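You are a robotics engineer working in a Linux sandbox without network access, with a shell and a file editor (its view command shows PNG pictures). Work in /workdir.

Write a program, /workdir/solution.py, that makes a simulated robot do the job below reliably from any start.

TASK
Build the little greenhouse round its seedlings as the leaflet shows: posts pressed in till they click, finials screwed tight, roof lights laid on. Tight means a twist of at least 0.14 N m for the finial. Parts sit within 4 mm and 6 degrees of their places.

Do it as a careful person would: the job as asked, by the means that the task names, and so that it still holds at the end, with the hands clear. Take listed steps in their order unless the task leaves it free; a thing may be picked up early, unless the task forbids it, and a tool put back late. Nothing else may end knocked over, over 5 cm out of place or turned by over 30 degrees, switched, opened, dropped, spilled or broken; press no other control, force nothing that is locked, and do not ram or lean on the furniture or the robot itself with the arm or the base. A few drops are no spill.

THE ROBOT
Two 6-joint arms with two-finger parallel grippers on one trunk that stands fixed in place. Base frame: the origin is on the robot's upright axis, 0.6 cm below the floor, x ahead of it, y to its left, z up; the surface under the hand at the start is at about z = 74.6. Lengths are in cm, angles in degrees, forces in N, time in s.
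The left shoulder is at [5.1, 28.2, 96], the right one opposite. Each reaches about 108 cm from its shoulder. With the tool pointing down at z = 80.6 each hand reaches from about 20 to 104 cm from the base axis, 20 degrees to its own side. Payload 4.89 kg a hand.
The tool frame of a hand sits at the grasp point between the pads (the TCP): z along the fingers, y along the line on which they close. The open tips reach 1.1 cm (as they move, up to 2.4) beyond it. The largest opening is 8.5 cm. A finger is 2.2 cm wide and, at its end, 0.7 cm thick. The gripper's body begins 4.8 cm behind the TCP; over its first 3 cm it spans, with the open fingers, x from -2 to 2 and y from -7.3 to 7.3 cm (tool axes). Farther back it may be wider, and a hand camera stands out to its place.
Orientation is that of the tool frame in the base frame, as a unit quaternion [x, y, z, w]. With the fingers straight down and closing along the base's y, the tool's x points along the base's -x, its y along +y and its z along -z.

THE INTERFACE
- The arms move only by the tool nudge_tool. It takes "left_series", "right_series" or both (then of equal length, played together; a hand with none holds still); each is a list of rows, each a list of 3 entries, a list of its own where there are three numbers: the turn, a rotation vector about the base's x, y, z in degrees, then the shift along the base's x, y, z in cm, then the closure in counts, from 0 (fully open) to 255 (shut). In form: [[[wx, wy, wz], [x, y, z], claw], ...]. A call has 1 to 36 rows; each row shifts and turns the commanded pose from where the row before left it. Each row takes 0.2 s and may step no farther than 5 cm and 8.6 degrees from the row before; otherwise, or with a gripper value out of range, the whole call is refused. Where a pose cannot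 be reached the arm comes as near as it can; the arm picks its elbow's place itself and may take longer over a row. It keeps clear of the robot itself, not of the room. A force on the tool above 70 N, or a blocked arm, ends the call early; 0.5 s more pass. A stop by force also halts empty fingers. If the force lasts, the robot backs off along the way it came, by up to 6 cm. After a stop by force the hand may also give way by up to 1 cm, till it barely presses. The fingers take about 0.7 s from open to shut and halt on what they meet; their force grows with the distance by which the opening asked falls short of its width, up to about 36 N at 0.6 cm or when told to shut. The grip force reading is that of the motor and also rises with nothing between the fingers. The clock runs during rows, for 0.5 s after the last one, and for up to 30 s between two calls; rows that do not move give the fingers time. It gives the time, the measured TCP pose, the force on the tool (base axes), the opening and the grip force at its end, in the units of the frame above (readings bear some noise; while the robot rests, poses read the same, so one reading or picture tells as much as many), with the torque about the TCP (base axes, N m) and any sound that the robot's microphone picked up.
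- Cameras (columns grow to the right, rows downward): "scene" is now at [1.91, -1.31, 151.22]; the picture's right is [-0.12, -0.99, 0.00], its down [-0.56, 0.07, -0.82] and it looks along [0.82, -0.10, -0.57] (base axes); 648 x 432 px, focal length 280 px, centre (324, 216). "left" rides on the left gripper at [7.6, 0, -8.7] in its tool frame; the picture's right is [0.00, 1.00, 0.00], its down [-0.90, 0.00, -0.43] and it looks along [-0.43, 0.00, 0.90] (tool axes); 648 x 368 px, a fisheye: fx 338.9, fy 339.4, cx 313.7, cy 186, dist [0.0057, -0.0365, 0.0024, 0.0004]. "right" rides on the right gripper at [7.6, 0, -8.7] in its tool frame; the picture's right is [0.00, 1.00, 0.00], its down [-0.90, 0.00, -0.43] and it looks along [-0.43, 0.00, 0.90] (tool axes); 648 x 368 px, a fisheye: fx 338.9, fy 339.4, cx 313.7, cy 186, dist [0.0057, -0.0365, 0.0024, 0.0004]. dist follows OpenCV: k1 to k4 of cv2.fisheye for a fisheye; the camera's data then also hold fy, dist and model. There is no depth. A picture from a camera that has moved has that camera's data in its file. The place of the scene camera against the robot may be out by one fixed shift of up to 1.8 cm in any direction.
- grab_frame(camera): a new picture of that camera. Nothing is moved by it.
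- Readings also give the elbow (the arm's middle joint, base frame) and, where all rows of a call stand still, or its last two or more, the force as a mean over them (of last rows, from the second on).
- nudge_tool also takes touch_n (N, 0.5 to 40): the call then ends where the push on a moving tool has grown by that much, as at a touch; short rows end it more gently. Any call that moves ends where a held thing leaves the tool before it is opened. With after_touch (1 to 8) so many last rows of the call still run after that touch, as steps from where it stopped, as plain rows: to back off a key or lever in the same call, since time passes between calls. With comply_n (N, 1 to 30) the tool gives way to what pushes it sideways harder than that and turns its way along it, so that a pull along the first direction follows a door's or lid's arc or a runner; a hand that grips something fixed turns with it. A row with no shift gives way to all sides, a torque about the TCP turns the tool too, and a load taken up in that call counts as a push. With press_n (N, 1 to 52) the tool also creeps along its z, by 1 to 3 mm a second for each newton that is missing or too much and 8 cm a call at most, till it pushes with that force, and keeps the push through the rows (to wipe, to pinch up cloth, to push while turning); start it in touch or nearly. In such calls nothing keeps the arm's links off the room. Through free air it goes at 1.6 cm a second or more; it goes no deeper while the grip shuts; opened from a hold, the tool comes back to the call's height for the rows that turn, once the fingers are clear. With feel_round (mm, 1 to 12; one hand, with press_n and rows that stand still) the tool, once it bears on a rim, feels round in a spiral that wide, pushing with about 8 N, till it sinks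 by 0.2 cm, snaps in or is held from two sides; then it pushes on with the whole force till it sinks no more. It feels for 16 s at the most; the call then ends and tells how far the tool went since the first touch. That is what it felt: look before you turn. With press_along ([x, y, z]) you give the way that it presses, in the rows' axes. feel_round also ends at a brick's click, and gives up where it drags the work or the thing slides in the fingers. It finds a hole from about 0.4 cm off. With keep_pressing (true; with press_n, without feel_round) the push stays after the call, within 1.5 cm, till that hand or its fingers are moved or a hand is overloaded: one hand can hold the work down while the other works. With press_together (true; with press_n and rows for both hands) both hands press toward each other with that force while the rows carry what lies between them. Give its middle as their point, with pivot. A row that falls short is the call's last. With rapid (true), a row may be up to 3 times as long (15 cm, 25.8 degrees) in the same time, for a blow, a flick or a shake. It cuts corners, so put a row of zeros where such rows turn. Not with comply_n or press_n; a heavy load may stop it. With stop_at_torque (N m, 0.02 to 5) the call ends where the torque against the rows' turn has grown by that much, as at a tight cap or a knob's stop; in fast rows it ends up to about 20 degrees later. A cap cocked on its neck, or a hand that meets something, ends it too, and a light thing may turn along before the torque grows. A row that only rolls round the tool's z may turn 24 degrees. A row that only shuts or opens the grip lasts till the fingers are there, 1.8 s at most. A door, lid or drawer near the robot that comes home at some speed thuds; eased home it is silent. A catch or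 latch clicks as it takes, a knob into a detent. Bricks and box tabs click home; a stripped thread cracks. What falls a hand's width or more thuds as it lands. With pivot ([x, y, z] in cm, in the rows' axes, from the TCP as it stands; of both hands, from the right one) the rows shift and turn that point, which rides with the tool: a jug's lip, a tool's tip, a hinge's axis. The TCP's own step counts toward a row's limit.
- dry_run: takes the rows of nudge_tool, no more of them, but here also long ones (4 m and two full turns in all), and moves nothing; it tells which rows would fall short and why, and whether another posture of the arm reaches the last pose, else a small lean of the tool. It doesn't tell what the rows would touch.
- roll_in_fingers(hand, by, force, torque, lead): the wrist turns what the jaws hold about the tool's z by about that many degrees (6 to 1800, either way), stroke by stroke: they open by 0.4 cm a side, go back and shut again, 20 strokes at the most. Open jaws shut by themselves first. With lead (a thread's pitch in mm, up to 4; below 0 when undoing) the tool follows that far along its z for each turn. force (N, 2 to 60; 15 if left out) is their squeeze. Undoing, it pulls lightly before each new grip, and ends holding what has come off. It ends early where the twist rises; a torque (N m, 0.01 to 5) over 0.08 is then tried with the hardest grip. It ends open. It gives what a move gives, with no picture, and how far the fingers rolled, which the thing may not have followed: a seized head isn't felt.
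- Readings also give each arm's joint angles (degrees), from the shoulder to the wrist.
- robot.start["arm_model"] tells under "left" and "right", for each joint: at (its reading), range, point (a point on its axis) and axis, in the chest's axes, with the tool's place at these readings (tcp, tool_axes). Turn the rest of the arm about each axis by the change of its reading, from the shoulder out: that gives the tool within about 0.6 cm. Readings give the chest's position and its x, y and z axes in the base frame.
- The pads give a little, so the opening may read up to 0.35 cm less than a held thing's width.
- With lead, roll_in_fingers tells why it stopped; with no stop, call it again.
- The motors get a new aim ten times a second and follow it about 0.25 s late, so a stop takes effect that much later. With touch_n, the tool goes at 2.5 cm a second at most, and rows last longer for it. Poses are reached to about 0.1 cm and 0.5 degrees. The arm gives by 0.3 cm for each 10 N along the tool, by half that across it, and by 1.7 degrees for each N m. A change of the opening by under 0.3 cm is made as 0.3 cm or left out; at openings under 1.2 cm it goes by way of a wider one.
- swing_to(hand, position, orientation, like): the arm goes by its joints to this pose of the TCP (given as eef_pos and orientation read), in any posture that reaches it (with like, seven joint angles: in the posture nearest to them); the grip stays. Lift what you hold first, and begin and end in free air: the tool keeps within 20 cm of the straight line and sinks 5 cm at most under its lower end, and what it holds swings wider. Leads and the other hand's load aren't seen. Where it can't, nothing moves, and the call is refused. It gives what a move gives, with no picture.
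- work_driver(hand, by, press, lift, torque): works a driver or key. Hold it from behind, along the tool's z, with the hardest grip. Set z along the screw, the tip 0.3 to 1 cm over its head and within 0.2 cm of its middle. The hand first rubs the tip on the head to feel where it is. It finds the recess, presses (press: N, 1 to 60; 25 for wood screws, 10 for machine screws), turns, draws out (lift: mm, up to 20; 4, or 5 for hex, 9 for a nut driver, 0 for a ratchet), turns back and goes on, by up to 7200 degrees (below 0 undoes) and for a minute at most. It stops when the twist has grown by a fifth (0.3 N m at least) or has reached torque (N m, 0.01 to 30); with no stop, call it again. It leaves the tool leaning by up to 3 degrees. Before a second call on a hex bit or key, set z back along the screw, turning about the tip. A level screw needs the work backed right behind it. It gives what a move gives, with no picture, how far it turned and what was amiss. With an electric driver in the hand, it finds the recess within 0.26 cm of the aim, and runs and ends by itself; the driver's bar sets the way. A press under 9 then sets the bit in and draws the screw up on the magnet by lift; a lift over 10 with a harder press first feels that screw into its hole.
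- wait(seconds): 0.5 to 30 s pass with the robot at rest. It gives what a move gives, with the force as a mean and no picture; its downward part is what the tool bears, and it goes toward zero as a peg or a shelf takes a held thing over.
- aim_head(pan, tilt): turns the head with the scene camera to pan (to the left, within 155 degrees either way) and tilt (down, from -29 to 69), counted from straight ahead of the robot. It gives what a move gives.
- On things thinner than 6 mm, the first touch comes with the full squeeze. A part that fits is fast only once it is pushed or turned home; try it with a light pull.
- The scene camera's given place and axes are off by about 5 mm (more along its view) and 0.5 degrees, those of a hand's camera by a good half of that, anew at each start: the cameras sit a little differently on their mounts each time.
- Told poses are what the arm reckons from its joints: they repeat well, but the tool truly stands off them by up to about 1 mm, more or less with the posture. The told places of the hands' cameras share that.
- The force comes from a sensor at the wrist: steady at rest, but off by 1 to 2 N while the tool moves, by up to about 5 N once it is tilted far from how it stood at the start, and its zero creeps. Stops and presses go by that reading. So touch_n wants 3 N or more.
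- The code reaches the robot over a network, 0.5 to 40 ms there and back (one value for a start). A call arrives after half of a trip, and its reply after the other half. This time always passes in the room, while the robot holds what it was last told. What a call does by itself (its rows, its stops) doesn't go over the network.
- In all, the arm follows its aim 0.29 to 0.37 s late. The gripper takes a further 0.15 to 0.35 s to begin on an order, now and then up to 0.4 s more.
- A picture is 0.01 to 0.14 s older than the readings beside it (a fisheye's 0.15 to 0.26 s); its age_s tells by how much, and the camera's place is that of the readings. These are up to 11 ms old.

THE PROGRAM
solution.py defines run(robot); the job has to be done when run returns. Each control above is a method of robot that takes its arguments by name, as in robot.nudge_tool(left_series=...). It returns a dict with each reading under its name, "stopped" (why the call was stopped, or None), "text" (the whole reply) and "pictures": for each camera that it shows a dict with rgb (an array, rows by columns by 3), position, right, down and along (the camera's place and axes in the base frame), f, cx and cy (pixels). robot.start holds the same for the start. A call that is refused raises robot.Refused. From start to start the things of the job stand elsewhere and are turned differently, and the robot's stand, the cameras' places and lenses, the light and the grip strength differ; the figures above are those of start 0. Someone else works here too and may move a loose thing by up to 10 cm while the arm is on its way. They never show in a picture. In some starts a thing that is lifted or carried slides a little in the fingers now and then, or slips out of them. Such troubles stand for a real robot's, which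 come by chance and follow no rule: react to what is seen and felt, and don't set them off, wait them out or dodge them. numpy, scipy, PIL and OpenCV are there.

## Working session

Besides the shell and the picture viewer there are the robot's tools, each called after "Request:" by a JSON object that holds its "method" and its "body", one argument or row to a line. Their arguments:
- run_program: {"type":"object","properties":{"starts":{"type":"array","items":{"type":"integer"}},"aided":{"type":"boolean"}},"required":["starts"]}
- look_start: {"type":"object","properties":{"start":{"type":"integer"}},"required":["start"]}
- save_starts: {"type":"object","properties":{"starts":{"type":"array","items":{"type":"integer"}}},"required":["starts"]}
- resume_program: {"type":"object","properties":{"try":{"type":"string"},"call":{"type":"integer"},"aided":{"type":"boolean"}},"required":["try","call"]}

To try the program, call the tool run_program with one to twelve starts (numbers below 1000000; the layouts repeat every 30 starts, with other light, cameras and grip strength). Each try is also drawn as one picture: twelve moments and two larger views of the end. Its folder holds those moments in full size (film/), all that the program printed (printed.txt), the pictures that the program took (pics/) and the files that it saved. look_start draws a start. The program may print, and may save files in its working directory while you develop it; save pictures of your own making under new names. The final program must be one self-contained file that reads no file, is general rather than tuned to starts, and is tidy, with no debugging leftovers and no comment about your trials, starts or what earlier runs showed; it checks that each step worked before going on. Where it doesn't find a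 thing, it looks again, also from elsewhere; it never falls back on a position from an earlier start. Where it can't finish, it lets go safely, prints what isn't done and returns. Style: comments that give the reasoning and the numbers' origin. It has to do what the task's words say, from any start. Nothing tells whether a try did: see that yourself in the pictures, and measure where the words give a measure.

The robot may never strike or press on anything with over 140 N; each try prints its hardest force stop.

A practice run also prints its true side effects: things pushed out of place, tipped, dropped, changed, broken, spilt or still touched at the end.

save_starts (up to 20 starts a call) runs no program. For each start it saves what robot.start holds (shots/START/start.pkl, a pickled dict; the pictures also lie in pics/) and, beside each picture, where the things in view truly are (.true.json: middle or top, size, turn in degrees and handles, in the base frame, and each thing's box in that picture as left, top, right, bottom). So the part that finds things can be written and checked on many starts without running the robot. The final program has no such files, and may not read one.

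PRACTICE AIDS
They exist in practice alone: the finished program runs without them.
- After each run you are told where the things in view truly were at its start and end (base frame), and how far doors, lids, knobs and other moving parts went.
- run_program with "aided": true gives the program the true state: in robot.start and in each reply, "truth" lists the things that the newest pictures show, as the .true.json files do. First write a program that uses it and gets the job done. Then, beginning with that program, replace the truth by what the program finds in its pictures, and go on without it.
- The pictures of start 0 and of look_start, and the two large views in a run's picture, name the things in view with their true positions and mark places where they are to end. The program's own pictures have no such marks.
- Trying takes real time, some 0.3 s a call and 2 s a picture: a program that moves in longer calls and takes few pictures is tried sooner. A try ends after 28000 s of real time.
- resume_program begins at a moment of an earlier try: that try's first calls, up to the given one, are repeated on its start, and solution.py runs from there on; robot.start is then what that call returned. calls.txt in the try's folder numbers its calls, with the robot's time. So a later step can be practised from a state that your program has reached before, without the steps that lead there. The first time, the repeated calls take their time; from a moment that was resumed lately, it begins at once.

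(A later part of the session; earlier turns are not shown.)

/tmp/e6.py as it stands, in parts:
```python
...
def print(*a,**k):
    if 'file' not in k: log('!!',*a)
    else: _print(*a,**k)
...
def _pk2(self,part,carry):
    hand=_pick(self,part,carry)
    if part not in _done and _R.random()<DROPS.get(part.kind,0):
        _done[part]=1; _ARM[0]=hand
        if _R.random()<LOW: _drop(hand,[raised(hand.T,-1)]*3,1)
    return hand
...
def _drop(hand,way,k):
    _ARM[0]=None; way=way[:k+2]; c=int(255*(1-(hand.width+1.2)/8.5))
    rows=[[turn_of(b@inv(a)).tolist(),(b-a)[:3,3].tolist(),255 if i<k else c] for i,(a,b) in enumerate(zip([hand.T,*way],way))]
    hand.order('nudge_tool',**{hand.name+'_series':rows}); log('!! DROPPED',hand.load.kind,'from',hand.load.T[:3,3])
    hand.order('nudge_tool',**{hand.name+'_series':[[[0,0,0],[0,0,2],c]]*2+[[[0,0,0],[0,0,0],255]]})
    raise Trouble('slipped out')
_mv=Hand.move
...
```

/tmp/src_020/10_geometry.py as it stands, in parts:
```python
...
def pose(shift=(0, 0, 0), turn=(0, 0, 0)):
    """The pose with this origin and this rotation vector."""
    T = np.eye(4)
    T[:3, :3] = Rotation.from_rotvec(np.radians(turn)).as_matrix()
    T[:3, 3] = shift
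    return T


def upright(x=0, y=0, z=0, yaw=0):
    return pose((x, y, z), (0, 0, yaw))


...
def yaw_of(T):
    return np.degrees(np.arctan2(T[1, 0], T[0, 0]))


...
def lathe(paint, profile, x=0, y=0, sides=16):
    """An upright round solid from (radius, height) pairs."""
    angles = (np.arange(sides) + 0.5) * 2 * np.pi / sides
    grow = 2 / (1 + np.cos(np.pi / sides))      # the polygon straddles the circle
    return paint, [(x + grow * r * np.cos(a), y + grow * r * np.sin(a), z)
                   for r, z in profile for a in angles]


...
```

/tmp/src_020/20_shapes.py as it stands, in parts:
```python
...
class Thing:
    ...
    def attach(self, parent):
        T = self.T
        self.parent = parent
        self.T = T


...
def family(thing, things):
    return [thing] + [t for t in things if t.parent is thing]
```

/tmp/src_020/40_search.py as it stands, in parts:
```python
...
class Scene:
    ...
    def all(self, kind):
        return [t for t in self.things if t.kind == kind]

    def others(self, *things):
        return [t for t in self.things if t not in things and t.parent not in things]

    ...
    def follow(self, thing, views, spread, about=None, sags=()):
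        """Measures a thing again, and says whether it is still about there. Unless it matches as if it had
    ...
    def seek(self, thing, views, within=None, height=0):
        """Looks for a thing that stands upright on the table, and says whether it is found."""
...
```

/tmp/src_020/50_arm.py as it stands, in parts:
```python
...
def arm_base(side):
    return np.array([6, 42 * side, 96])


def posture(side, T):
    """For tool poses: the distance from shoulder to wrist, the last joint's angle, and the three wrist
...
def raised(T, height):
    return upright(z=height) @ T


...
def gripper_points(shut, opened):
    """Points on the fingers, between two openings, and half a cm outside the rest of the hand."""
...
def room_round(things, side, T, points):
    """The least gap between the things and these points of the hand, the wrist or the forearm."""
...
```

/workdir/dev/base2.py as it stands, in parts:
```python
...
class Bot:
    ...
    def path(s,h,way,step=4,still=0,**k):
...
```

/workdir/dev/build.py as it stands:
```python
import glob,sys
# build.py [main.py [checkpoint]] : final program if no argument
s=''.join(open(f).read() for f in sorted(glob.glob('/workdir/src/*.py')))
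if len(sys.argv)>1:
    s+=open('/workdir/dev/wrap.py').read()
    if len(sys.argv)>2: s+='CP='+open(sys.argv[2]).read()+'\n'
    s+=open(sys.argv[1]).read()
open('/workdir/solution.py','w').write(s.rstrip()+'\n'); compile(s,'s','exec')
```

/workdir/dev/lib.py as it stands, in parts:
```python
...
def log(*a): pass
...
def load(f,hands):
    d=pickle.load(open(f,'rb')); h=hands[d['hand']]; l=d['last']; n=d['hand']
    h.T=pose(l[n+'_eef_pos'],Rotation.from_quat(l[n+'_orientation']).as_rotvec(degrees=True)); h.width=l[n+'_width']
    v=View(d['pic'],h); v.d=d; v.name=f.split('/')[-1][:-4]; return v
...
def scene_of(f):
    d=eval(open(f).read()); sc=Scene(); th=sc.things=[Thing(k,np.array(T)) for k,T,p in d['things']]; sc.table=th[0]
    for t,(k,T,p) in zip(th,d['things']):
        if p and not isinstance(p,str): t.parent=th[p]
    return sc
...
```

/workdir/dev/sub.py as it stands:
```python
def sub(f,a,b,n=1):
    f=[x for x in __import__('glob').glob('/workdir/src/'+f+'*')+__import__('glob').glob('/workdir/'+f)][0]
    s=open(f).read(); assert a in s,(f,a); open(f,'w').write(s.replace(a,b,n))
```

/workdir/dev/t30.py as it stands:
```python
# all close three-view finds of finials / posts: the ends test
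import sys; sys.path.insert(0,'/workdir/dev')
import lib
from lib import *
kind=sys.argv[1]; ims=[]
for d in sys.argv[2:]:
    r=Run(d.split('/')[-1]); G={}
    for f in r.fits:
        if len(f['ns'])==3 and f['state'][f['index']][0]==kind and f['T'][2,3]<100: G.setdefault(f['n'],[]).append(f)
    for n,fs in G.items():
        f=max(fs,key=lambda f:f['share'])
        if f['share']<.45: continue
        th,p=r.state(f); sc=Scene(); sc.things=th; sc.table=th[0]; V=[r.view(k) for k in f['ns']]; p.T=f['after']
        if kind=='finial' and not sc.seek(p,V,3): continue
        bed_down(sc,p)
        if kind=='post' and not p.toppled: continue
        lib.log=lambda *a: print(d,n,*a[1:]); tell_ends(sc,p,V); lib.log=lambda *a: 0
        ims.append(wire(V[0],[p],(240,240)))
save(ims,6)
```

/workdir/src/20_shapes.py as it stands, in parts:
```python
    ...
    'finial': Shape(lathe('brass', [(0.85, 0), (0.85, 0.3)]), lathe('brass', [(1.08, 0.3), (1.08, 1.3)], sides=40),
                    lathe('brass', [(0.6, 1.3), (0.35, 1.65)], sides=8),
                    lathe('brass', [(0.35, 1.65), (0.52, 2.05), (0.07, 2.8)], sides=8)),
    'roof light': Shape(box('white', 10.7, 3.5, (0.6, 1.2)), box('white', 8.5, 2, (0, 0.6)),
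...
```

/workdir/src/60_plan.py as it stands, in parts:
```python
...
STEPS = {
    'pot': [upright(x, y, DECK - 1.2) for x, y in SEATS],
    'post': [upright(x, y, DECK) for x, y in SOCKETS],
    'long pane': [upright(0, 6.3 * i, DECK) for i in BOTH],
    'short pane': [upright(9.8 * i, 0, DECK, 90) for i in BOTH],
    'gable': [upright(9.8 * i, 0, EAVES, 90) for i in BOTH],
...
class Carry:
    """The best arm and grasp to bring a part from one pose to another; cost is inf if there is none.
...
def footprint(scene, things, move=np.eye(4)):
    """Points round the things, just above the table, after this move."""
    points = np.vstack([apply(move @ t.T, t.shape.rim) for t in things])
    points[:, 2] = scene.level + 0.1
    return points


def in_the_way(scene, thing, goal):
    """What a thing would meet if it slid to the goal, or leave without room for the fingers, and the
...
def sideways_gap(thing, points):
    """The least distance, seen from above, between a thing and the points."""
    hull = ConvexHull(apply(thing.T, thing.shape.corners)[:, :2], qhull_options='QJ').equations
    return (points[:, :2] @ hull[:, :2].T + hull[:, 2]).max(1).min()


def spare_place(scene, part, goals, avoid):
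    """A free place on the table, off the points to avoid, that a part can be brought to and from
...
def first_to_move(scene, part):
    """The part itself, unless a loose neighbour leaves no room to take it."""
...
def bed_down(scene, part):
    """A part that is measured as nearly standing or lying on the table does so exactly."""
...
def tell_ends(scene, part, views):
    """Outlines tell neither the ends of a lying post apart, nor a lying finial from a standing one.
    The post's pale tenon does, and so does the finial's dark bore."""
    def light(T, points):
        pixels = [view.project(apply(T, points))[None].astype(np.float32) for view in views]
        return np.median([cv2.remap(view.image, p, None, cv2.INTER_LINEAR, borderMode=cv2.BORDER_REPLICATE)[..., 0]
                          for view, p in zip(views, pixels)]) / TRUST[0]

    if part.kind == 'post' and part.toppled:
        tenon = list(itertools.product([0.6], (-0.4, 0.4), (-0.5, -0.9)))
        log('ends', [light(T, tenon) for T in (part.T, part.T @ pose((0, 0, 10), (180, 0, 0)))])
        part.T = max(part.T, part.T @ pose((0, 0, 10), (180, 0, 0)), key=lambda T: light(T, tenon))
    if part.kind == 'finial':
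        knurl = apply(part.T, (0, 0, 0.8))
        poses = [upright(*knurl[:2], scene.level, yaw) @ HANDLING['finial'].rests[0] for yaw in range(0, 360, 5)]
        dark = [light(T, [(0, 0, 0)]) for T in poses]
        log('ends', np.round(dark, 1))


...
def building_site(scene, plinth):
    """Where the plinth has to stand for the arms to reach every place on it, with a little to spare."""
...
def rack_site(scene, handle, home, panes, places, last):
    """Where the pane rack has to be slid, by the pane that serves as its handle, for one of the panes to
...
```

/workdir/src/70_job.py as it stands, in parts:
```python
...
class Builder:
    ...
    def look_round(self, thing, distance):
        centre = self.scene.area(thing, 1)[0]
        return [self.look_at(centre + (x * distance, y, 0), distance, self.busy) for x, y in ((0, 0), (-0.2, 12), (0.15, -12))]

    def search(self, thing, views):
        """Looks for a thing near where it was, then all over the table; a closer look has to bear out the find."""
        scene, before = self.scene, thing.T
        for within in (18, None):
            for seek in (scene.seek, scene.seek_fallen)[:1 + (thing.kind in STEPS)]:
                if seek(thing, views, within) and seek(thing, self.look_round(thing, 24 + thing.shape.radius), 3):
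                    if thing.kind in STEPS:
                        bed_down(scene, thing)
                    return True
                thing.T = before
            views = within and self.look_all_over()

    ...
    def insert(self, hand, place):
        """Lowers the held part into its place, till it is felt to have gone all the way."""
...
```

View /workdir/view/m.png

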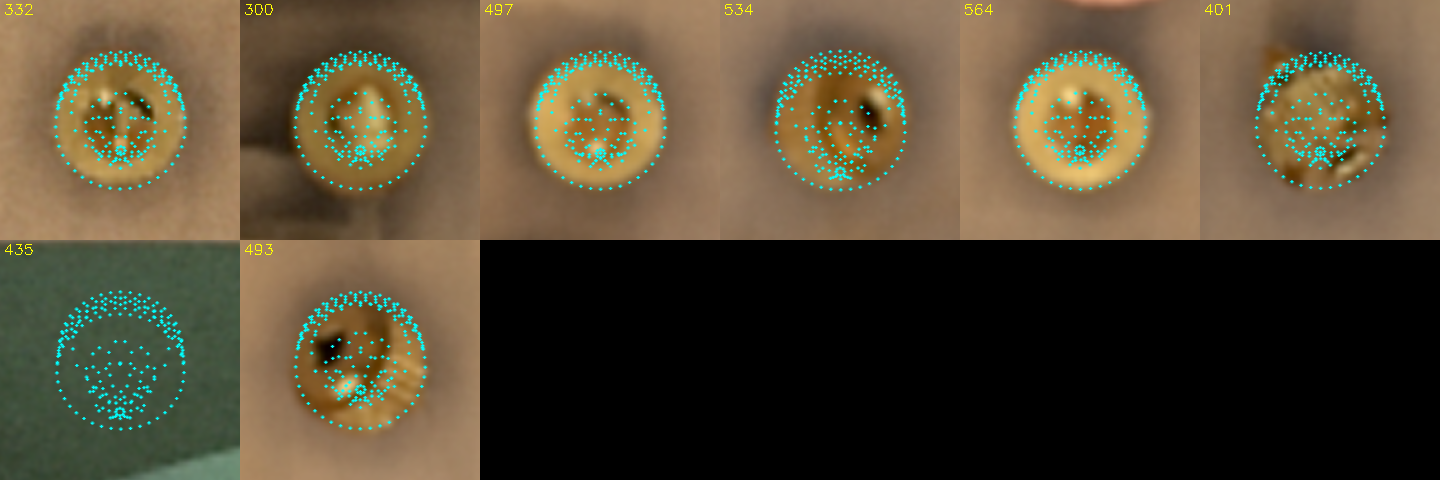

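```bash
cd /workdir && cat > /tmp/p.py <<'E'
import sys; sys.path.insert(0,'/workdir/dev')
from sub import sub
sub('60',"""        dark = [light(T, [(0, 0, 0)]) for T in poses]
        log('ends', np.round(dark, 1))
""","""        bores = [light(T, [(0, 0, 0)]) for T in poses]
        log('ends', min(bores), 5 * np.argmin(bores))
        if min(bores) < 3.85:       # brass doesn't get darker than 4.1, even in shade
            part.T = poses[np.argmin(bores)]
            scene.follow(part, views, (0.15, 0.15, 0, 0, 0, 8), pose(knurl))
""")
sub('20',"""                    lathe('brass', [(0.6, 1.3), (0.35, 1.65)], sides=8),
""","""                    lathe('hole', [(0.3, -0.005), (0.3, 0)]), lathe('brass', [(0.6, 1.3), (0.35, 1.65)], sides=8),
""")
sub('70',"""                if seek(thing, views, within) and seek(thing, self.look_round(thing, 24 + thing.shape.radius), 3):
                    if thing.kind in STEPS:
                        bed_down(scene, thing)
                    return True
""","""                close = seek(thing, views, within) and self.look_round(thing, 24 + thing.shape.radius)
                if close and seek(thing, close, 3):
                    if thing.kind in STEPS:
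                        bed_down(scene, thing)
                        tell_ends(scene, thing, close)
                    return True
""")
E
python /tmp/p.py; sed -i 's/ims.append(wire(V\[0\],\[p\],(240,240)))/ims+=[overlay(v,[Outline(v,p,th,4)],1,(220,220)) if kind=="finial" else wire(v,[p],(300,300)) for v in V[:3 if kind=="finial" else 1] if p.toppled]/' dev/t30.py; python dev/t30.py finial runs/019_start13 runs/019_start2 runs/020_start126
```

```text
runs/019_start13 497 4.3532867 145
runs/019_start13 534 3.4521704 140
runs/019_start13 564 4.3393145 165
runs/019_start2 401 3.6203227 50
runs/019_start2 435 3.9413898 310
runs/020_start126 493 2.840205 230
```

View /workdir/view/m.png

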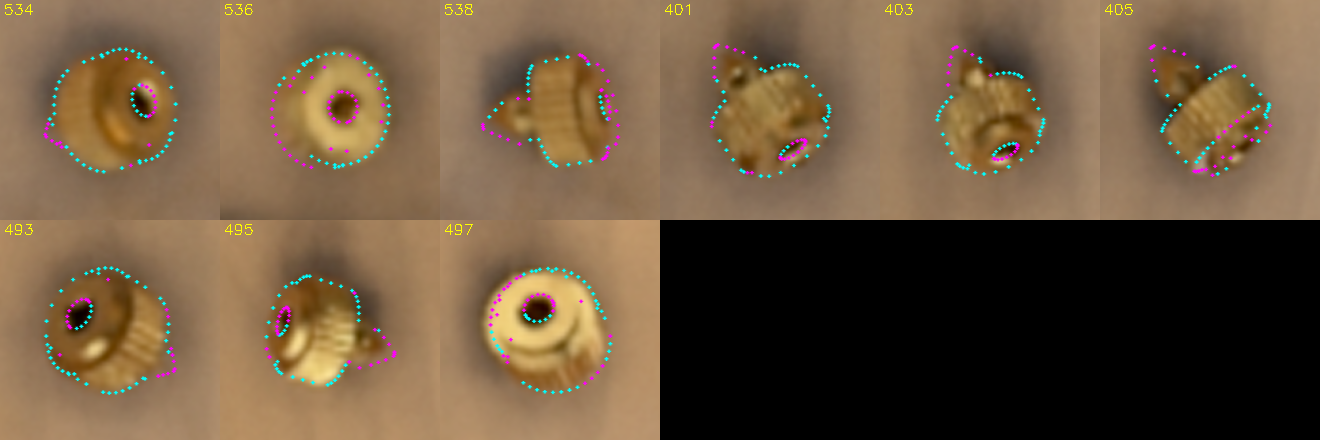

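```bash
cd /workdir && python dev/t30.py post runs/01[789]*
```

```text
runs/018_start1 250 [np.float32(4.482194), np.float32(4.6462145)]
runs/018_start1 299 [np.float32(4.595858), np.float32(4.792923)]
runs/018_start1 350 [np.float32(4.565672), np.float32(4.1667957)]
runs/018_start12 366 [np.float32(4.578803), np.float32(4.594737)]
runs/018_start14 158 [np.float32(4.7474804), np.float32(4.875516)]
runs/018_start14 231 [np.float32(4.3873568), np.float32(4.9643173)]
runs/018_start14 295 [np.float32(4.963058), np.float32(4.5353866)]
runs/018_start3 263 [np.float32(4.5540524), np.float32(4.891347)]
runs/018_start3 301 [np.float32(4.6904283), np.float32(4.6989417)]
runs/018_start5 379 [np.float32(4.470541), np.float32(4.3476458)]
runs/018_start9 188 [np.float32(4.928445), np.float32(4.037367)]
runs/019_start13 145 [np.float32(4.215584), np.float32(4.9908075)]
runs/019_start17 108 [np.float32(4.9552283), np.float32(4.627572)]
runs/019_start2 129 [np.float32(4.9904265), np.float32(4.188028)]
runs/019_start2 219 [np.float32(4.91993), np.float32(4.5651274)]
runs/019_start4 170 [np.float32(4.7132034), np.float32(3.8840554)]
```

View /workdir/view/m.png

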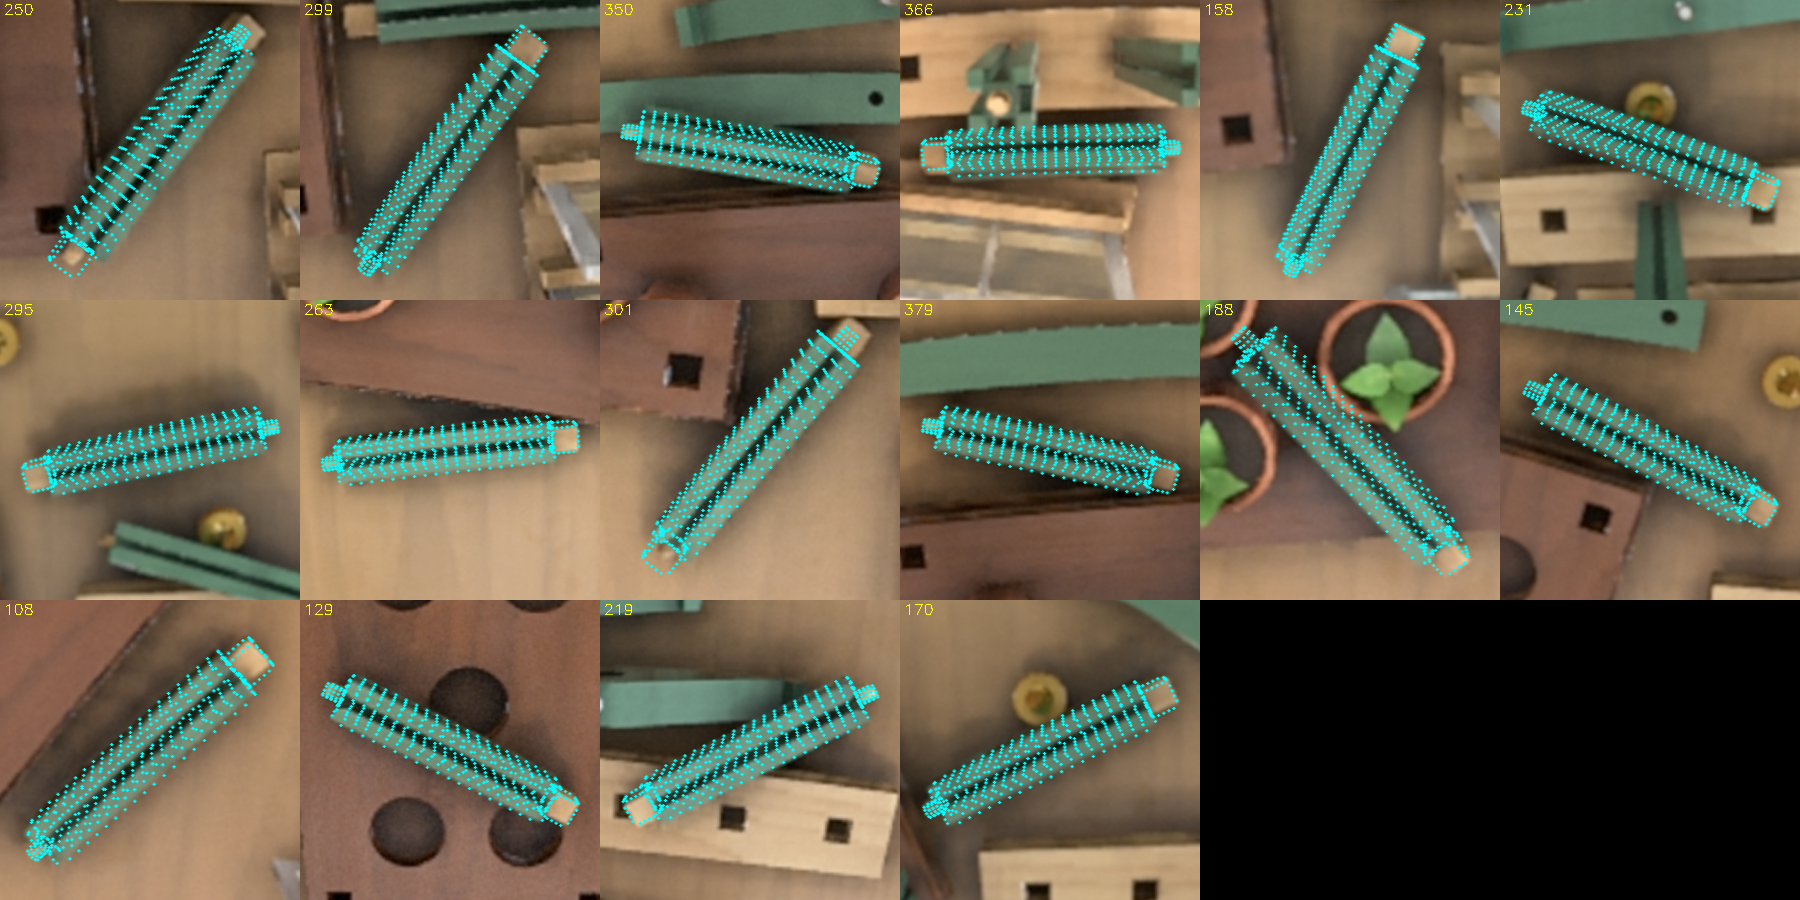

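```bash
cd /workdir && cat > /tmp/p.py <<'E'
import sys; sys.path.insert(0,'/workdir/dev')
from sub import sub
sub('60',"""        tenon = list(itertools.product([0.6], (-0.4, 0.4), (-0.5, -0.9)))
        log('ends', [light(T, tenon) for T in (part.T, part.T @ pose((0, 0, 10), (180, 0, 0)))])
        part.T = max(part.T, part.T @ pose((0, 0, 10), (180, 0, 0)), key=lambda T: light(T, tenon))
""","""        tenon, beside = (list(itertools.product([0.6], (-y, y), (-0.5, -0.9))) for y in (0.4, 0.9))
        log('ends', np.round([[light(T, tenon), light(T, beside), light(T, tenon) - light(T, beside) / 2] for T in (part.T, part.T @ pose((0, 0, 10), (180, 0, 0)))], 2).ravel())
        part.T = max(part.T, part.T @ pose((0, 0, 10), (180, 0, 0)), key=lambda T: light(T, tenon) - light(T, beside) / 2)
""")
E
python /tmp/p.py; python dev/t30.py post runs/01[789]*; sed -i "/log('ends', np.round/d" src/60_plan.py
```

```text
runs/018_start1 250 [4.48 4.05 2.46 4.65 4.61 2.34]
runs/018_start1 299 [4.6  4.64 2.27 4.79 4.04 2.77]
runs/018_start1 350 [4.57 3.75 2.69 4.17 4.09 2.12]
runs/018_start12 366 [4.58 4.6  2.28 4.59 3.82 2.69]
runs/018_start14 158 [4.75 4.75 2.37 4.88 3.87 2.94]
runs/018_start14 231 [4.39 4.32 2.23 4.96 4.74 2.59]
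runs/018_start14 295 [4.96 4.36 2.79 4.54 4.59 2.24]
runs/018_start3 263 [4.55 4.59 2.26 4.89 4.42 2.68]
runs/018_start3 301 [4.69 4.04 2.67 4.7  4.71 2.34]
runs/018_start5 379 [4.47 3.93 2.51 4.35 4.25 2.22]
runs/018_start9 188 [4.93 4.62 2.62 4.04 3.64 2.22]
runs/019_start13 145 [4.22 4.12 2.15 4.99 4.4  2.79]
runs/019_start17 108 [4.96 4.28 2.81 4.63 4.59 2.33]
runs/019_start2 129 [4.99 4.2  2.89 4.19 4.15 2.12]
runs/019_start2 219 [4.92 4.67 2.59 4.57 4.52 2.31]
runs/019_start4 170 [4.71 4.25 2.59 3.88 3.61 2.08]
```

```bash
cd /workdir && cat dev/drop.sh dev/e6.py dev/e5.py | head -90; cat > dev/t31.py <<'E'
# planning dry run on mixed layouts: things of layout a, robot stand of layout b
import sys; sys.path.insert(0,'/workdir/dev')
from lib import *
C=pickle.load(open('dev/cps.pkl','rb'))
def d(a,b): return '(%.0f,%.0f|%.0f)'%(*(b-a)[:2,3],yaw_of(inv(a)@b))
for arg in sys.argv[1:]:
    a,b=map(int,arg.split(':')); sc=scene_of(C[a]); tb=scene_of(C[b]).table.T; M=upright(*tb[:2,3],sc.level,yaw_of(tb))@inv(sc.table.T)
    for t in sc.things:
        if not t.parent: t.T=M@t.T
    t0=time.time(); pl=sc.things[1]; print('==',arg,end=' ')
    site=building_site(sc,pl)
    if site is None: print('NO SITE',flush=True); continue
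    met,sw=in_the_way(sc,pl,site); print('site',d(pl.T,site),len(met),end=' ')
    for t in met:
        T=spare_place(sc,t,site@np.array(STEPS[t.kind]),sw)
        if T is not None: t.T=T
        else: print('NOCLEAR',t.kind,end=' ')
    pl.T=site; rack=sc.all('pane rack')[0]; home=rack.T
    for k,places in STEPS.items():
        if k!='pot': places=sorted(places,key=lambda p:-norm((pl.T@p)[:3,3]-arm_base(1)))
        for i,p in enumerate(places):
            parts=[t for t in sc.things if t.kind==k and t.parent is not pl]
            if 'pane' in k:
                fam=family(rack,sc.things)
                T=rack_site(sc,fam[1],home,parts,pl.T@np.array(places[i:]),len(fam)==2)
                if T is None: print('NORACK',end=' ')
                elif not np.allclose(T,rack.T):
                    met,sw=in_the_way(sc,rack,T); print('rack',d(home,T),len(met),'gap %.1f'%sideways_gap(sc.all('post rack')[0],sw),end=' '); rack.T=T
            for _ in range(5):
                c,t=min([(Carry(sc,t,t.T,pl.T@p,True),t) for t in parts],key=lambda a:a[0].cost)
                if c.cost<np.inf or t.parent or _==4: break
                f=first_to_move(sc,t); T=spare_place(sc,f,pl.T@np.array([p] if f is t else STEPS[f.kind]),footprint(sc,[pl])); print('relay',f.kind,end=' ')
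                if T is None: break
                f.T=T
            if c.cost==np.inf: print('FAIL',k,end=' ')
            t.attach(pl); t.local=p
    print('%.0fs'%(time.time()-t0),flush=True)
E
A=$(python -c "print(*['%d:%d'%(a,(a*7+3)%20) for a in range(20)])"); B=$(python -c "print(*['%d:%d'%(a,(a*3+11)%20) for a in range(20)])"); (OMP_NUM_THREADS=1 python dev/t31.py $A > /tmp/a.txt 2>&1 &); OMP_NUM_THREADS=1 timeout 570 python dev/t31.py $B > /tmp/b.txt 2>&1; cat /tmp/a.txt /tmp/b.txt
```

```text
#!/bin/bash
# drop.sh "python settings"
(cat /workdir/dev/e6.py; echo "$1") > /tmp/e6.py; python /workdir/dev/build.py /tmp/e6.py
# drop test: parts are let fall on purpose, then have to be found and fitted
_run=run; _print=print
def print(*a,**k):
    if 'file' not in k: log('!!',*a)
    else: _print(*a,**k)
_R=None; _ARM=[None]; _done={}
_pers=Builder.persist
def _p(self,step,*a):
    checkpoint(self,step.__name__)
    try: return _pers(self,step,*a)
    except GivenUp:
        if not a or not isinstance(a[0],str) or a[0] not in SKIP: raise
        h=self.hands[self.busy]
        if h.load: raise
        bad=[t for t in self.stock(a[0]) if t in _done]; bad=([t for t in bad if t is self.lost] or [t for t in bad if t.toppled] or bad)[:1]
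        log('!! SKIPPED',a[0],len(bad)); self.lost=None
        for t in bad: t.kind='junk '+t.kind
Builder.persist=_p
_pick=Builder.pick_up
def _pk2(self,part,carry):
    hand=_pick(self,part,carry)
    if part not in _done and _R.random()<DROPS.get(part.kind,0):
        _done[part]=1; _ARM[0]=hand
        if _R.random()<LOW: _drop(hand,[raised(hand.T,-1)]*3,1)
    return hand
Builder.pick_up=_pk2
def _drop(hand,way,k):
    _ARM[0]=None; way=way[:k+2]; c=int(255*(1-(hand.width+1.2)/8.5))
    rows=[[turn_of(b@inv(a)).tolist(),(b-a)[:3,3].tolist(),255 if i<k else c] for i,(a,b) in enumerate(zip([hand.T,*way],way))]
    hand.order('nudge_tool',**{hand.name+'_series':rows}); log('!! DROPPED',hand.load.kind,'from',hand.load.T[:3,3])
    hand.order('nudge_tool',**{hand.name+'_series':[[[0,0,0],[0,0,2],c]]*2+[[[0,0,0],[0,0,0],255]]})
    raise Trouble('slipped out')
_mv=Hand.move
def _mv2(self,*st,step=3.5):
    if _ARM[0] is self:
        way=[T for a,b in zip([self.T,*st],st) for T in between(self.side,a,b,step)]
        _drop(self,way,int(_R.integers(0,max(1,int(len(way)*.7)))))
    return _mv(self,*st,step=step)
Hand.move=_mv2
_fa=Builder.find_again
def _fa2(self,thing):
    try: _fa(self,thing)
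    finally:
        N={'pot':'potted','post':'corner','beam':'ridge','plinth':'greenh'}.get(thing.kind,thing.kind)
        tr=[t for t in self.hands['left'].robot.truth or [] if t['name'].startswith(N)]
        t=min(tr,key=lambda t:norm(thing.middle-t['centre']),default=None)
        log('!! FOUND',thing.kind,thing.middle-(0,0,self.scene.level),'tilt %.0f'%np.degrees(np.arccos(thing.T[2,2]*.999999)),*(('err',thing.middle-t['centre'],'true',t['tilt']) if t else ()))
Builder.find_again=_fa2
def run(robot):
    global _R
    _R=np.random.default_rng(int(1e4*abs(np.sum(robot.start['left_eef_pos'])))+SEED)
    _run(Spy(robot))
_bi=Builder.__init__
def _b(self,robot):
    _bi(self,robot); self.to_do={k:v for k,v in self.to_do.items() if k in SKIP or not ONLY}
Builder.__init__=_b
def run(robot):
    b=Builder(Spy(robot)); b.survey(); checkpoint(b,'survey')
== 0:3 site (-10,10|-0) 2 rack (-1,0|10) 0 gap 4.2 13s
== 1:10 site (-10,2|0) 2 rack (-2,-4|30) 0 gap 1.9 rack (0,0|-0) 0 gap 1.9 23s
== 2:17 site (-16,6|75) 4 rack (-1,-1|-40) 0 gap 1.1 rack (-1,0|0) 0 gap 0.9 relay finial 19s
== 3:4 site (-2,4|-0) 0 relay finial 4s
== 4:11 site (-10,0|75) 1 rack (0,0|20) 0 gap 0.3 relay finial 19s
== 5:18 site (-8,6|0) 3 rack (-1,0|40) 0 gap 1.0 rack (0,0|0) 0 gap 1.0 19s
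== 6:5 site (-8,2|0) 1 9s
== 7:12 site (-4,2|-0) 1 rack (0,0|20) 0 gap 2.5 relay finial 12s
== 8:19 site (-6,10|15) 1 rack (0,0|20) 0 gap 3.8 relay beam relay finial relay roof light 16s
== 9:6 site (-4,0|0) 1 rack (0,0|10) 0 gap 1.7 relay finial relay finial 18s
== 10:13 site (-10,2|-0) 2 rack (1,1|50) 0 gap 1.4 rack (-1,1|-0) 0 gap 1.1 24s
== 11:0 site (-16,6|-0) 2 rack (0,0|30) 0 gap 0.4 rack (0,0|-0) 0 gap 0.4 30s
== 12:7 site (-10,-2|-0) 4 rack (1,1|-50) 0 gap 1.2 rack (0,0|-0) 0 gap 1.2 27s
== 13:14 site (-12,0|-0) 1 11s
== 14:1 site (-2,2|-15) 0 rack (0,0|10) 0 gap 1.1 5s
== 15:8 site (-12,-2|30) 2 rack (-1,0|10) 0 gap 1.3 15s
== 16:15 site (-10,0|0) 1 rack (0,0|20) 0 gap 2.3 relay finial 10s
== 0:11 site (-10,4|-75) 2 rack (-1,0|10) 0 gap 4.2 20s
== 1:14 site (-2,0|15) 0 relay beam relay finial 5s
== 2:17 site (-16,6|75) 4 rack (-1,-1|-40) 0 gap 1.1 rack (-1,0|0) 0 gap 0.9 relay finial 19s
== 3:0 site (0,0|-0) 0 rack (0,0|20) 0 gap 1.2 relay finial 4s
== 4:3 site (-12,6|45) 2 rack (0,2|10) 0 gap 1.2 14s
== 5:6 site (-4,2|-60) 1 rack (-1,0|20) 0 gap 1.6 16s
== 6:9 site (-4,2|30) 0 rack (0,1|-20) 0 gap 0.9 relay finial 7s
== 7:12 site (-4,2|-0) 1 rack (0,0|20) 0 gap 2.5 relay finial 12s
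== 8:15 site (-14,10|-0) 2 relay finial 15s
== 9:18 site (-12,-2|0) 2 rack (0,0|20) 0 gap 1.2 relay finial relay finial 18s
== 10:1 site (-6,0|-45) 1 rack (0,0|20) 0 gap 1.5 11s
== 11:4 site (-18,8|-0) 2 rack (0,0|20) 0 gap 1.0 relay finial 13s
== 12:7 site (-10,-2|-0) 4 rack (1,1|-50) 0 gap 1.2 rack (0,0|-0) 0 gap 1.2 29s
== 13:10 site (-10,2|0) 1 rack (1,0|40) 0 gap 1.2 rack (-1,-2|-10) 0 gap 0.9 21s
== 14:13 site (-10,0|-15) 1 rack (2,1|40) 0 gap 1.4 rack (0,0|-0) 0 gap 1.4 relay finial 18s
== 15:16 site (-4,4|45) 1 relay pot relay pot relay finial 18s
== 16:19 site (-10,0|0) 1 rack (-1,0|20) 0 gap 1.3 relay finial 10s
== 17:2 site (-12,6|15) 3 rack (0,0|50) 0 gap 1.9 rack (0,0|0) 0 gap 1.9 relay finial 19s
== 18:5 site (0,0|-0) 0 relay beam 4s
== 19:8 site (-10,4|15) 1 rack (-2,0|0) 0 gap 1.4 relay finial 10s
```

```bash
cd /workdir && cat > /tmp/x.txt <<'E'
SEED=3; LOW=0; DROPS={'finial':1,'post':.12}; SKIP=('post','gable','beam','finial'); ONLY=True
def _pk3(self,part,carry):
    hand=_pk2(self,part,carry)
    if _ARM[0] is hand and part.kind=='finial':
        _ARM[0]=None; T=min([raised(hand.T,1)@pose(turn=(0,a,0)) for a in (-48,48)],key=lambda T:posture(hand.side,T)[0]+100*(T[2,2]>-.5))
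        if room_round(self.scene.others(part),hand.side,T,gripper_points(2.2,3.5))>.3: _mv(hand,T)
        _drop(hand,[hand.T]*3,1)
    return hand
Builder.pick_up=_pk3
E
dev/drop.sh "$(cat /tmp/x.txt)"; grep -n "log(" src/*.py
```

```text
src/30_edges.py:23:        self.image = np.log(cv2.GaussianBlur(self.rgb.astype(np.float32), (0, 0), 0.7) + BLACK) @ MIX
src/30_edges.py:132:                support = np.exp(ndimage.grey_dilation(np.log(strength + 1e-6), structure=np.log(bell)[None]))
src/35_fallen.py:24:        shades = np.log(light * (np.exp(SHADES @ inv(MIX)) - BLACK) + BLACK) @ MIX
src/40_search.py:169:                log('seek', thing.kind, score, fit.share)
src/40_search.py:179:            log('fallen', part.kind, score, fit.share, part.middle, part.T[:3, 2])
src/60_plan.py:273:        log('ends', min(bores), 5 * np.argmin(bores))
src/70_job.py:333:                    log('gauge', part.kind, height() - entry - beside[2, 3])
src/70_job.py:355:                log('height', height())
src/70_job.py:364:            log('height', height())
src/70_job.py:411:            log('inspect', part.kind)
```

Request:
{"method": "run_program", "body": {
  "starts": [134,136,139,135,125,121],
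  "aided": true
}}

```text
start 134: the program ran to its end; ended at 511 s after 322 calls; force stops 0; side effects: none; picture: runs/021_start134/film.png
truly, at the start (base frame, cm): greenhouse plinth middle [80.1, 5.1, 76.0], turned 110.0 degrees; potted seedling middle [74.6, -14.6, 77.9], turned -178.0 degrees; potted seedling middle [68.7, -19.7, 77.9], turned 10.0 degrees; potted seedling middle [68.0, -28.6, 77.9], turned -15.0 degrees; potted seedling middle [67.6, -43.2, 77.9], turned 177.0 degrees; potted seedling middle [92.8, -14.4, 77.9], turned -93.0 degrees; long pane middle [95.4, 33.1, 80.3], turned -88.0 degrees; short pane middle [86.4, 32.7, 80.3], turned -88.0 degrees; long pane middle [90.9, 32.9, 80.3], turned -88.0 degrees; short pane middle [81.9, 32.5, 80.3], turned -88.0 degrees; gable middle [60.8, 42.0, 78.1], turned -1.0 degrees; roof light middle [83.6, -23.6, 76.2], turned -82.0 degrees; gable middle [65.7, 30.9, 78.1], turned 7.0 degrees; roof light middle [95.3, -29.6, 76.2], turned 92.0 degrees; ridge beam middle [63.6, 4.6, 75.3], turned -78.0 degrees; corner post middle [74.9, 40.1, 81.4], turned -87.0 degrees
truly, at the end (base frame, cm): greenhouse plinth middle [77.7, 6.9, 76.0], turned 96.0 degrees; potted seedling middle [74.6, -14.6, 77.9], turned -178.0 degrees; potted seedling middle [68.7, -19.7, 77.9], turned 10.0 degrees; potted seedling middle [68.0, -28.6, 77.9], turned -15.0 degrees; potted seedling middle [67.6, -43.2, 77.9], turned 177.0 degrees; potted seedling middle [92.8, -14.4, 77.9], turned -93.0 degrees; long pane middle [95.4, 33.1, 80.3], turned -88.0 degrees; short pane middle [86.4, 32.7, 80.3], turned -88.0 degrees; long pane middle [90.9, 32.9, 80.3], turned -88.0 degrees; short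 pane middle [81.9, 32.5, 80.3], turned -88.0 degrees; gable middle [76.6, 16.6, 90.5], turned -83.0 degrees; roof light middle [83.6, -23.6, 76.2], turned -82.0 degrees; gable middle [78.7, -2.8, 90.5], turned 96.0 degrees; roof light middle [95.3, -29.6, 76.2], turned 92.0 degrees; ridge beam middle [77.5, 6.8, 92.5], turned -84.0 degrees; corner post middle [85.0, -2.2, 82.0], turned -174.0 degrees

start 136: the program ran to its end; ended at 740 s after 263 calls; force stops 0; side effects: none; picture: runs/021_start136/film.png
truly, at the start (base frame, cm): greenhouse plinth middle [80.6, 12.5, 74.8], turned -82.0 degrees; potted seedling middle [97.6, 4.3, 76.7], turned 14.0 degrees; potted seedling middle [76.0, -10.0, 76.7], turned 147.0 degrees; potted seedling middle [69.7, -23.4, 76.7], turned -24.0 degrees; potted seedling middle [82.3, -39.8, 76.7], turned 68.0 degrees; potted seedling middle [66.8, -13.0, 76.7], turned -50.0 degrees; long pane middle [94.6, 36.2, 79.1], turned -88.0 degrees; short pane middle [85.6, 35.8, 79.1], turned -88.0 degrees; long pane middle [90.1, 36.0, 79.1], turned -88.0 degrees; short pane middle [81.1, 35.6, 79.1], turned -88.0 degrees; gable middle [61.9, 41.3, 76.9], turned 8.0 degrees; roof light middle [87.4, -19.4, 75.0], turned -87.0 degrees; gable middle [66.9, 37.2, 76.9], turned 6.0 degrees; roof light middle [106.0, -16.3, 75.0], turned -167.0 degrees; ridge beam middle [63.3, 9.9, 74.1], turned 86.0 degrees; corner post middle [71.1, 45.0, 80.2], turned -79.0 degrees
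truly, at the end (base frame, cm): greenhouse plinth middle [80.6, 12.5, 74.8], turned -82.0 degrees; potted seedling middle [97.6, 4.3, 76.7], turned 14.0 degrees; potted seedling middle [76.0, -10.0, 76.7], turned 147.0 degrees; potted seedling middle [69.7, -23.4, 76.7], turned -24.0 degrees; potted seedling middle [82.3, -39.8, 76.7], turned 68.0 degrees; potted seedling middle [66.8, -13.0, 76.7], turned -50.0 degrees; long pane middle [94.6, 36.2, 79.1], turned -88.0 degrees; short pane middle [85.6, 35.8, 79.1], turned -88.0 degrees; long pane middle [90.1, 36.0, 79.1], turned -88.0 degrees; short pane middle [81.1, 35.6, 79.1], turned -88.0 degrees; gable middle [82.0, 2.9, 89.3], turned 97.0 degrees; roof light middle [87.4, -19.4, 75.0], turned -87.0 degrees; gable middle [79.4, 22.2, 89.3], turned -82.0 degrees; roof light middle [106.0, -16.3, 75.0], turned -167.0 degrees; ridge beam middle [80.7, 12.5, 91.2], turned 98.0 degrees; corner post middle [75.7, 2.0, 80.8], turned -173.0 degrees

start 139: the program ran to its end; ended at 600 s after 346 calls; force stops 0; side effects: none; picture: runs/021_start139/film.png
truly, at the start (base frame, cm): greenhouse plinth middle [86.5, -3.0, 75.4], turned 18.0 degrees; potted seedling middle [69.3, -23.5, 77.3], turned 98.0 degrees; potted seedling middle [77.9, -32.4, 77.3], turned -56.0 degrees; potted seedling middle [66.4, -31.1, 77.3], turned 44.0 degrees; potted seedling middle [88.4, -44.9, 77.3], turned -106.0 degrees; potted seedling middle [75.0, -41.4, 77.3], turned -98.0 degrees; long pane middle [98.0, 29.8, 79.7], turned -95.0 degrees; short pane middle [89.1, 30.6, 79.7], turned -95.0 degrees; long pane middle [93.6, 30.2, 79.7], turned -95.0 degrees; short pane middle [84.6, 31.0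, 79.7], turned -95.0 degrees; gable middle [66.6, 19.7, 77.5], turned -8.0 degrees; roof light middle [88.0, -29.5, 75.6], turned -87.0 degrees; gable middle [71.2, 27.3, 77.5], turned 3.0 degrees; roof light middle [101.2, -28.7, 75.6], turned -73.0 degrees; ridge beam middle [67.1, -4.9, 74.7], turned -85.0 degrees; corner post middle [76.1, 37.2, 80.8], turned -90.0 degrees
truly, at the end (base frame, cm): greenhouse plinth middle [76.9, 1.4, 75.4], turned 48.0 degrees; potted seedling middle [69.3, -23.5, 77.3], turned 98.0 degrees; potted seedling middle [77.9, -32.4, 77.3], turned -56.0 degrees; potted seedling middle [66.4, -31.1, 77.3], turned 44.0 degrees; potted seedling middle [88.4, -44.9, 77.3], turned -106.0 degrees; potted seedling middle [75.0, -41.4, 77.3], turned -98.0 degrees; long pane middle [98.0, 29.8, 79.7], turned -95.0 degrees; short pane middle [89.1, 30.6, 79.7], turned -95.0 degrees; long pane middle [93.6, 30.2, 79.7], turned -95.0 degrees; short pane middle [84.6, 31.0, 79.7], turned -95.0 degrees; gable middle [83.4, 8.7, 89.9], turned -132.0 degrees; roof light middle [88.0, -29.5, 75.6], turned -87.0 degrees; gable middle [70.3, -5.9, 89.9], turned 48.0 degrees; roof light middle [101.2, -28.7, 75.6], turned -73.0 degrees; ridge beam middle [76.8, 1.5, 91.8], turned -132.0 degrees; corner post middle [88.1, 4.5, 81.4], turned 138.0 degrees

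start 135: the program ran to its end; ended at 197 s after 102 calls; force stops 0; side effects: none; picture: runs/021_start135/film.png
truly, at the start (base frame, cm): greenhouse plinth middle [87.0, -7.1, 74.9], turned -177.0 degrees; potted seedling middle [102.0, -49.2, 76.8], turned -2.0 degrees; potted seedling middle [75.0, -31.6, 76.8], turned -59.0 degrees; potted seedling middle [84.2, -55.8, 76.8], turned 101.0 degrees; potted seedling middle [78.2, -23.2, 76.8], turned 165.0 degrees; potted seedling middle [75.8, -52.8, 76.8], turned -65.0 degrees; long pane middle [96.1, 20.9, 79.3], turned -88.0 degrees; short pane middle [87.1, 20.5, 79.3], turned -88.0 degrees; long pane middle [91.6, 20.7, 79.3], turned -88.0 degrees; short pane middle [82.6, 20.3, 79.3], turned -88.0 degrees; gable middle [65.5, 15.0, 77.0], turned 3.0 degrees; roof light middle [85.2, -40.3, 75.1], turned -79.0 degrees; gable middle [70.1, 19.7, 77.0], turned 3.0 degrees; roof light middle [100.3, -31.4, 75.1], turned -82.0 degrees; ridge beam middle [64.4, -13.9, 74.2], turned -80.0 degrees; corner post middle [74.5, 25.6, 80.3], turned -84.0 degrees
truly, at the end (base frame, cm): greenhouse plinth middle [87.0, -7.1, 74.9], turned -177.0 degrees; potted seedling middle [102.0, -49.2, 76.8], turned -2.0 degrees; potted seedling middle [75.0, -31.6, 76.8], turned -59.0 degrees; potted seedling middle [84.2, -55.8, 76.8], turned 101.0 degrees; potted seedling middle [78.2, -23.2, 76.8], turned 165.0 degrees; potted seedling middle [75.8, -52.8, 76.8], turned -65.0 degrees; long pane middle [96.1, 20.9, 79.3], turned -88.0 degrees; short pane middle [87.1, 20.5, 79.3], turned -88.0 degrees; long pane middle [91.6, 20.7, 79.3], turned -88.0 degrees; short pane middle [82.6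, 20.3, 79.3], turned -88.0 degrees; gable middle [65.5, 15.0, 77.0], turned 3.0 degrees; roof light middle [85.2, -40.3, 75.1], turned -79.0 degrees; gable middle [70.1, 19.7, 77.0], turned 3.0 degrees; roof light middle [100.3, -31.4, 75.1], turned -82.0 degrees; ridge beam middle [64.5, -34.3, 74.2], turned 93.0 degrees; corner post middle [74.5, 25.6, 80.3], turned -84.0 degrees

start 125: the program ran to its end; ended at 932 s after 414 calls; force stops 0; side effects: gh finial1 on the floor; picture: runs/021_start125/film.png
truly, at the start (base frame, cm): greenhouse plinth middle [78.4, -4.2, 74.9], turned -85.0 degrees; potted seedling middle [101.0, -37.9, 76.8], turned -168.0 degrees; potted seedling middle [94.6, -50.1, 76.8], turned 172.0 degrees; potted seedling middle [74.4, -32.7, 76.8], turned 115.0 degrees; potted seedling middle [74.2, -50.2, 76.8], turned -32.0 degrees; potted seedling middle [66.0, -22.6, 76.8], turned -147.0 degrees; long pane middle [94.7, 24.0, 79.3], turned -89.0 degrees; short pane middle [85.7, 23.9, 79.3], turned -89.0 degrees; long pane middle [90.2, 23.9, 79.3], turned -89.0 degrees; short pane middle [81.2, 23.8, 79.3], turned -89.0 degrees; gable middle [58.2, 33.4, 77.0], turned 8.0 degrees; roof light middle [87.6, -35.2, 75.1], turned -86.0 degrees; gable middle [66.6, 17.5, 77.0], turned -170.0 degrees; roof light middle [98.5, -17.0, 75.1], turned 91.0 degrees; ridge beam middle [63.9, -6.3, 74.2], turned -84.0 degrees; corner post middle [71.8, 33.7, 80.3], turned -85.0 degrees
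truly, at the end (base frame, cm): greenhouse plinth middle [78.3, -4.2, 74.9], turned -85.0 degrees; potted seedling middle [101.0, -37.9, 76.8], turned -168.0 degrees; potted seedling middle [84.2, -53.8, 76.8], turned 165.0 degrees; potted seedling middle [74.4, -32.7, 76.8], turned 115.0 degrees; potted seedling middle [74.2, -50.2, 76.8], turned -32.0 degrees; potted seedling middle [66.0, -22.6, 76.8], turned -147.0 degrees; long pane middle [94.7, 24.0, 79.3], turned -89.0 degrees; short pane middle [85.7, 23.9, 79.3], turned -89.0 degrees; long pane middle [90.2, 23.9, 79.3], turned -89.0 degrees; short pane middle [81.4, 23.8, 79.3], turned -89.0 degrees; gable middle [77.4, 5.6, 89.4], turned 95.0 degrees; roof light middle [87.6, -35.2, 75.1], turned -86.0 degrees; gable middle [79.2, -13.9, 89.4], turned -85.0 degrees; roof light middle [98.5, -17.0, 75.1], turned 91.0 degrees; ridge beam middle [78.3, -4.1, 91.4], turned -84.0 degrees; corner post middle [71.1, 5.0, 80.9], turned -85.0 degrees

start 121: the program ran to its end; ended at 887 s after 485 calls; force stops 0; side effects: none; picture: runs/021_start121/film.png
truly, at the start (base frame, cm): greenhouse plinth middle [81.3, 4.5, 75.2], turned 79.0 degrees; potted seedling middle [74.7, -31.5, 77.1], turned 81.0 degrees; potted seedling middle [107.3, -26.4, 77.1], turned 137.0 degrees; potted seedling middle [66.3, -29.9, 77.1], turned -126.0 degrees; potted seedling middle [69.4, -21.8, 77.1], turned -159.0 degrees; potted seedling middle [78.9, -40.1, 77.1], turned 88.0 degrees; long pane middle [97.6, 33.7, 79.5], turned -84.0 degrees; short pane middle [88.6, 32.7, 79.5], turned -84.0 degrees; long pane middle [93.1, 33.2, 79.5], turned -84.0 degrees; short pane middle [84.2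, 32.2, 79.5], turned -84.0 degrees; gable middle [89.1, 46.1, 77.3], turned -82.0 degrees; roof light middle [85.8, -27.7, 75.4], turned -88.0 degrees; gable middle [61.9, 9.2, 77.3], turned 10.0 degrees; roof light middle [94.5, -24.2, 75.4], turned -90.0 degrees; ridge beam middle [66.9, 0.2, 74.5], turned -88.0 degrees; corner post middle [74.1, 36.9, 80.6], turned -90.0 degrees
truly, at the end (base frame, cm): greenhouse plinth middle [79.1, 6.3, 75.2], turned 94.0 degrees; potted seedling middle [74.7, -31.5, 77.1], turned 81.0 degrees; potted seedling middle [107.3, -26.4, 77.1], turned 137.0 degrees; potted seedling middle [66.3, -29.9, 77.1], turned -126.0 degrees; potted seedling middle [69.4, -21.8, 77.1], turned -159.0 degrees; potted seedling middle [78.9, -40.1, 77.1], turned 88.0 degrees; long pane middle [97.6, 33.7, 79.5], turned -84.0 degrees; short pane middle [88.6, 32.7, 79.5], turned -84.0 degrees; long pane middle [93.1, 33.2, 79.5], turned -84.0 degrees; short pane middle [84.2, 32.2, 79.5], turned -84.0 degrees; gable middle [78.4, 16.0, 89.7], turned -86.0 degrees; roof light middle [85.8, -27.7, 75.4], turned -88.0 degrees; gable middle [79.8, -3.5, 89.7], turned 94.0 degrees; roof light middle [94.5, -24.2, 75.4], turned -90.0 degrees; ridge beam middle [79.1, 6.3, 91.6], turned -86.0 degrees; corner post middle [86.1, -3.0, 81.2], turned -176.0 degrees
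```

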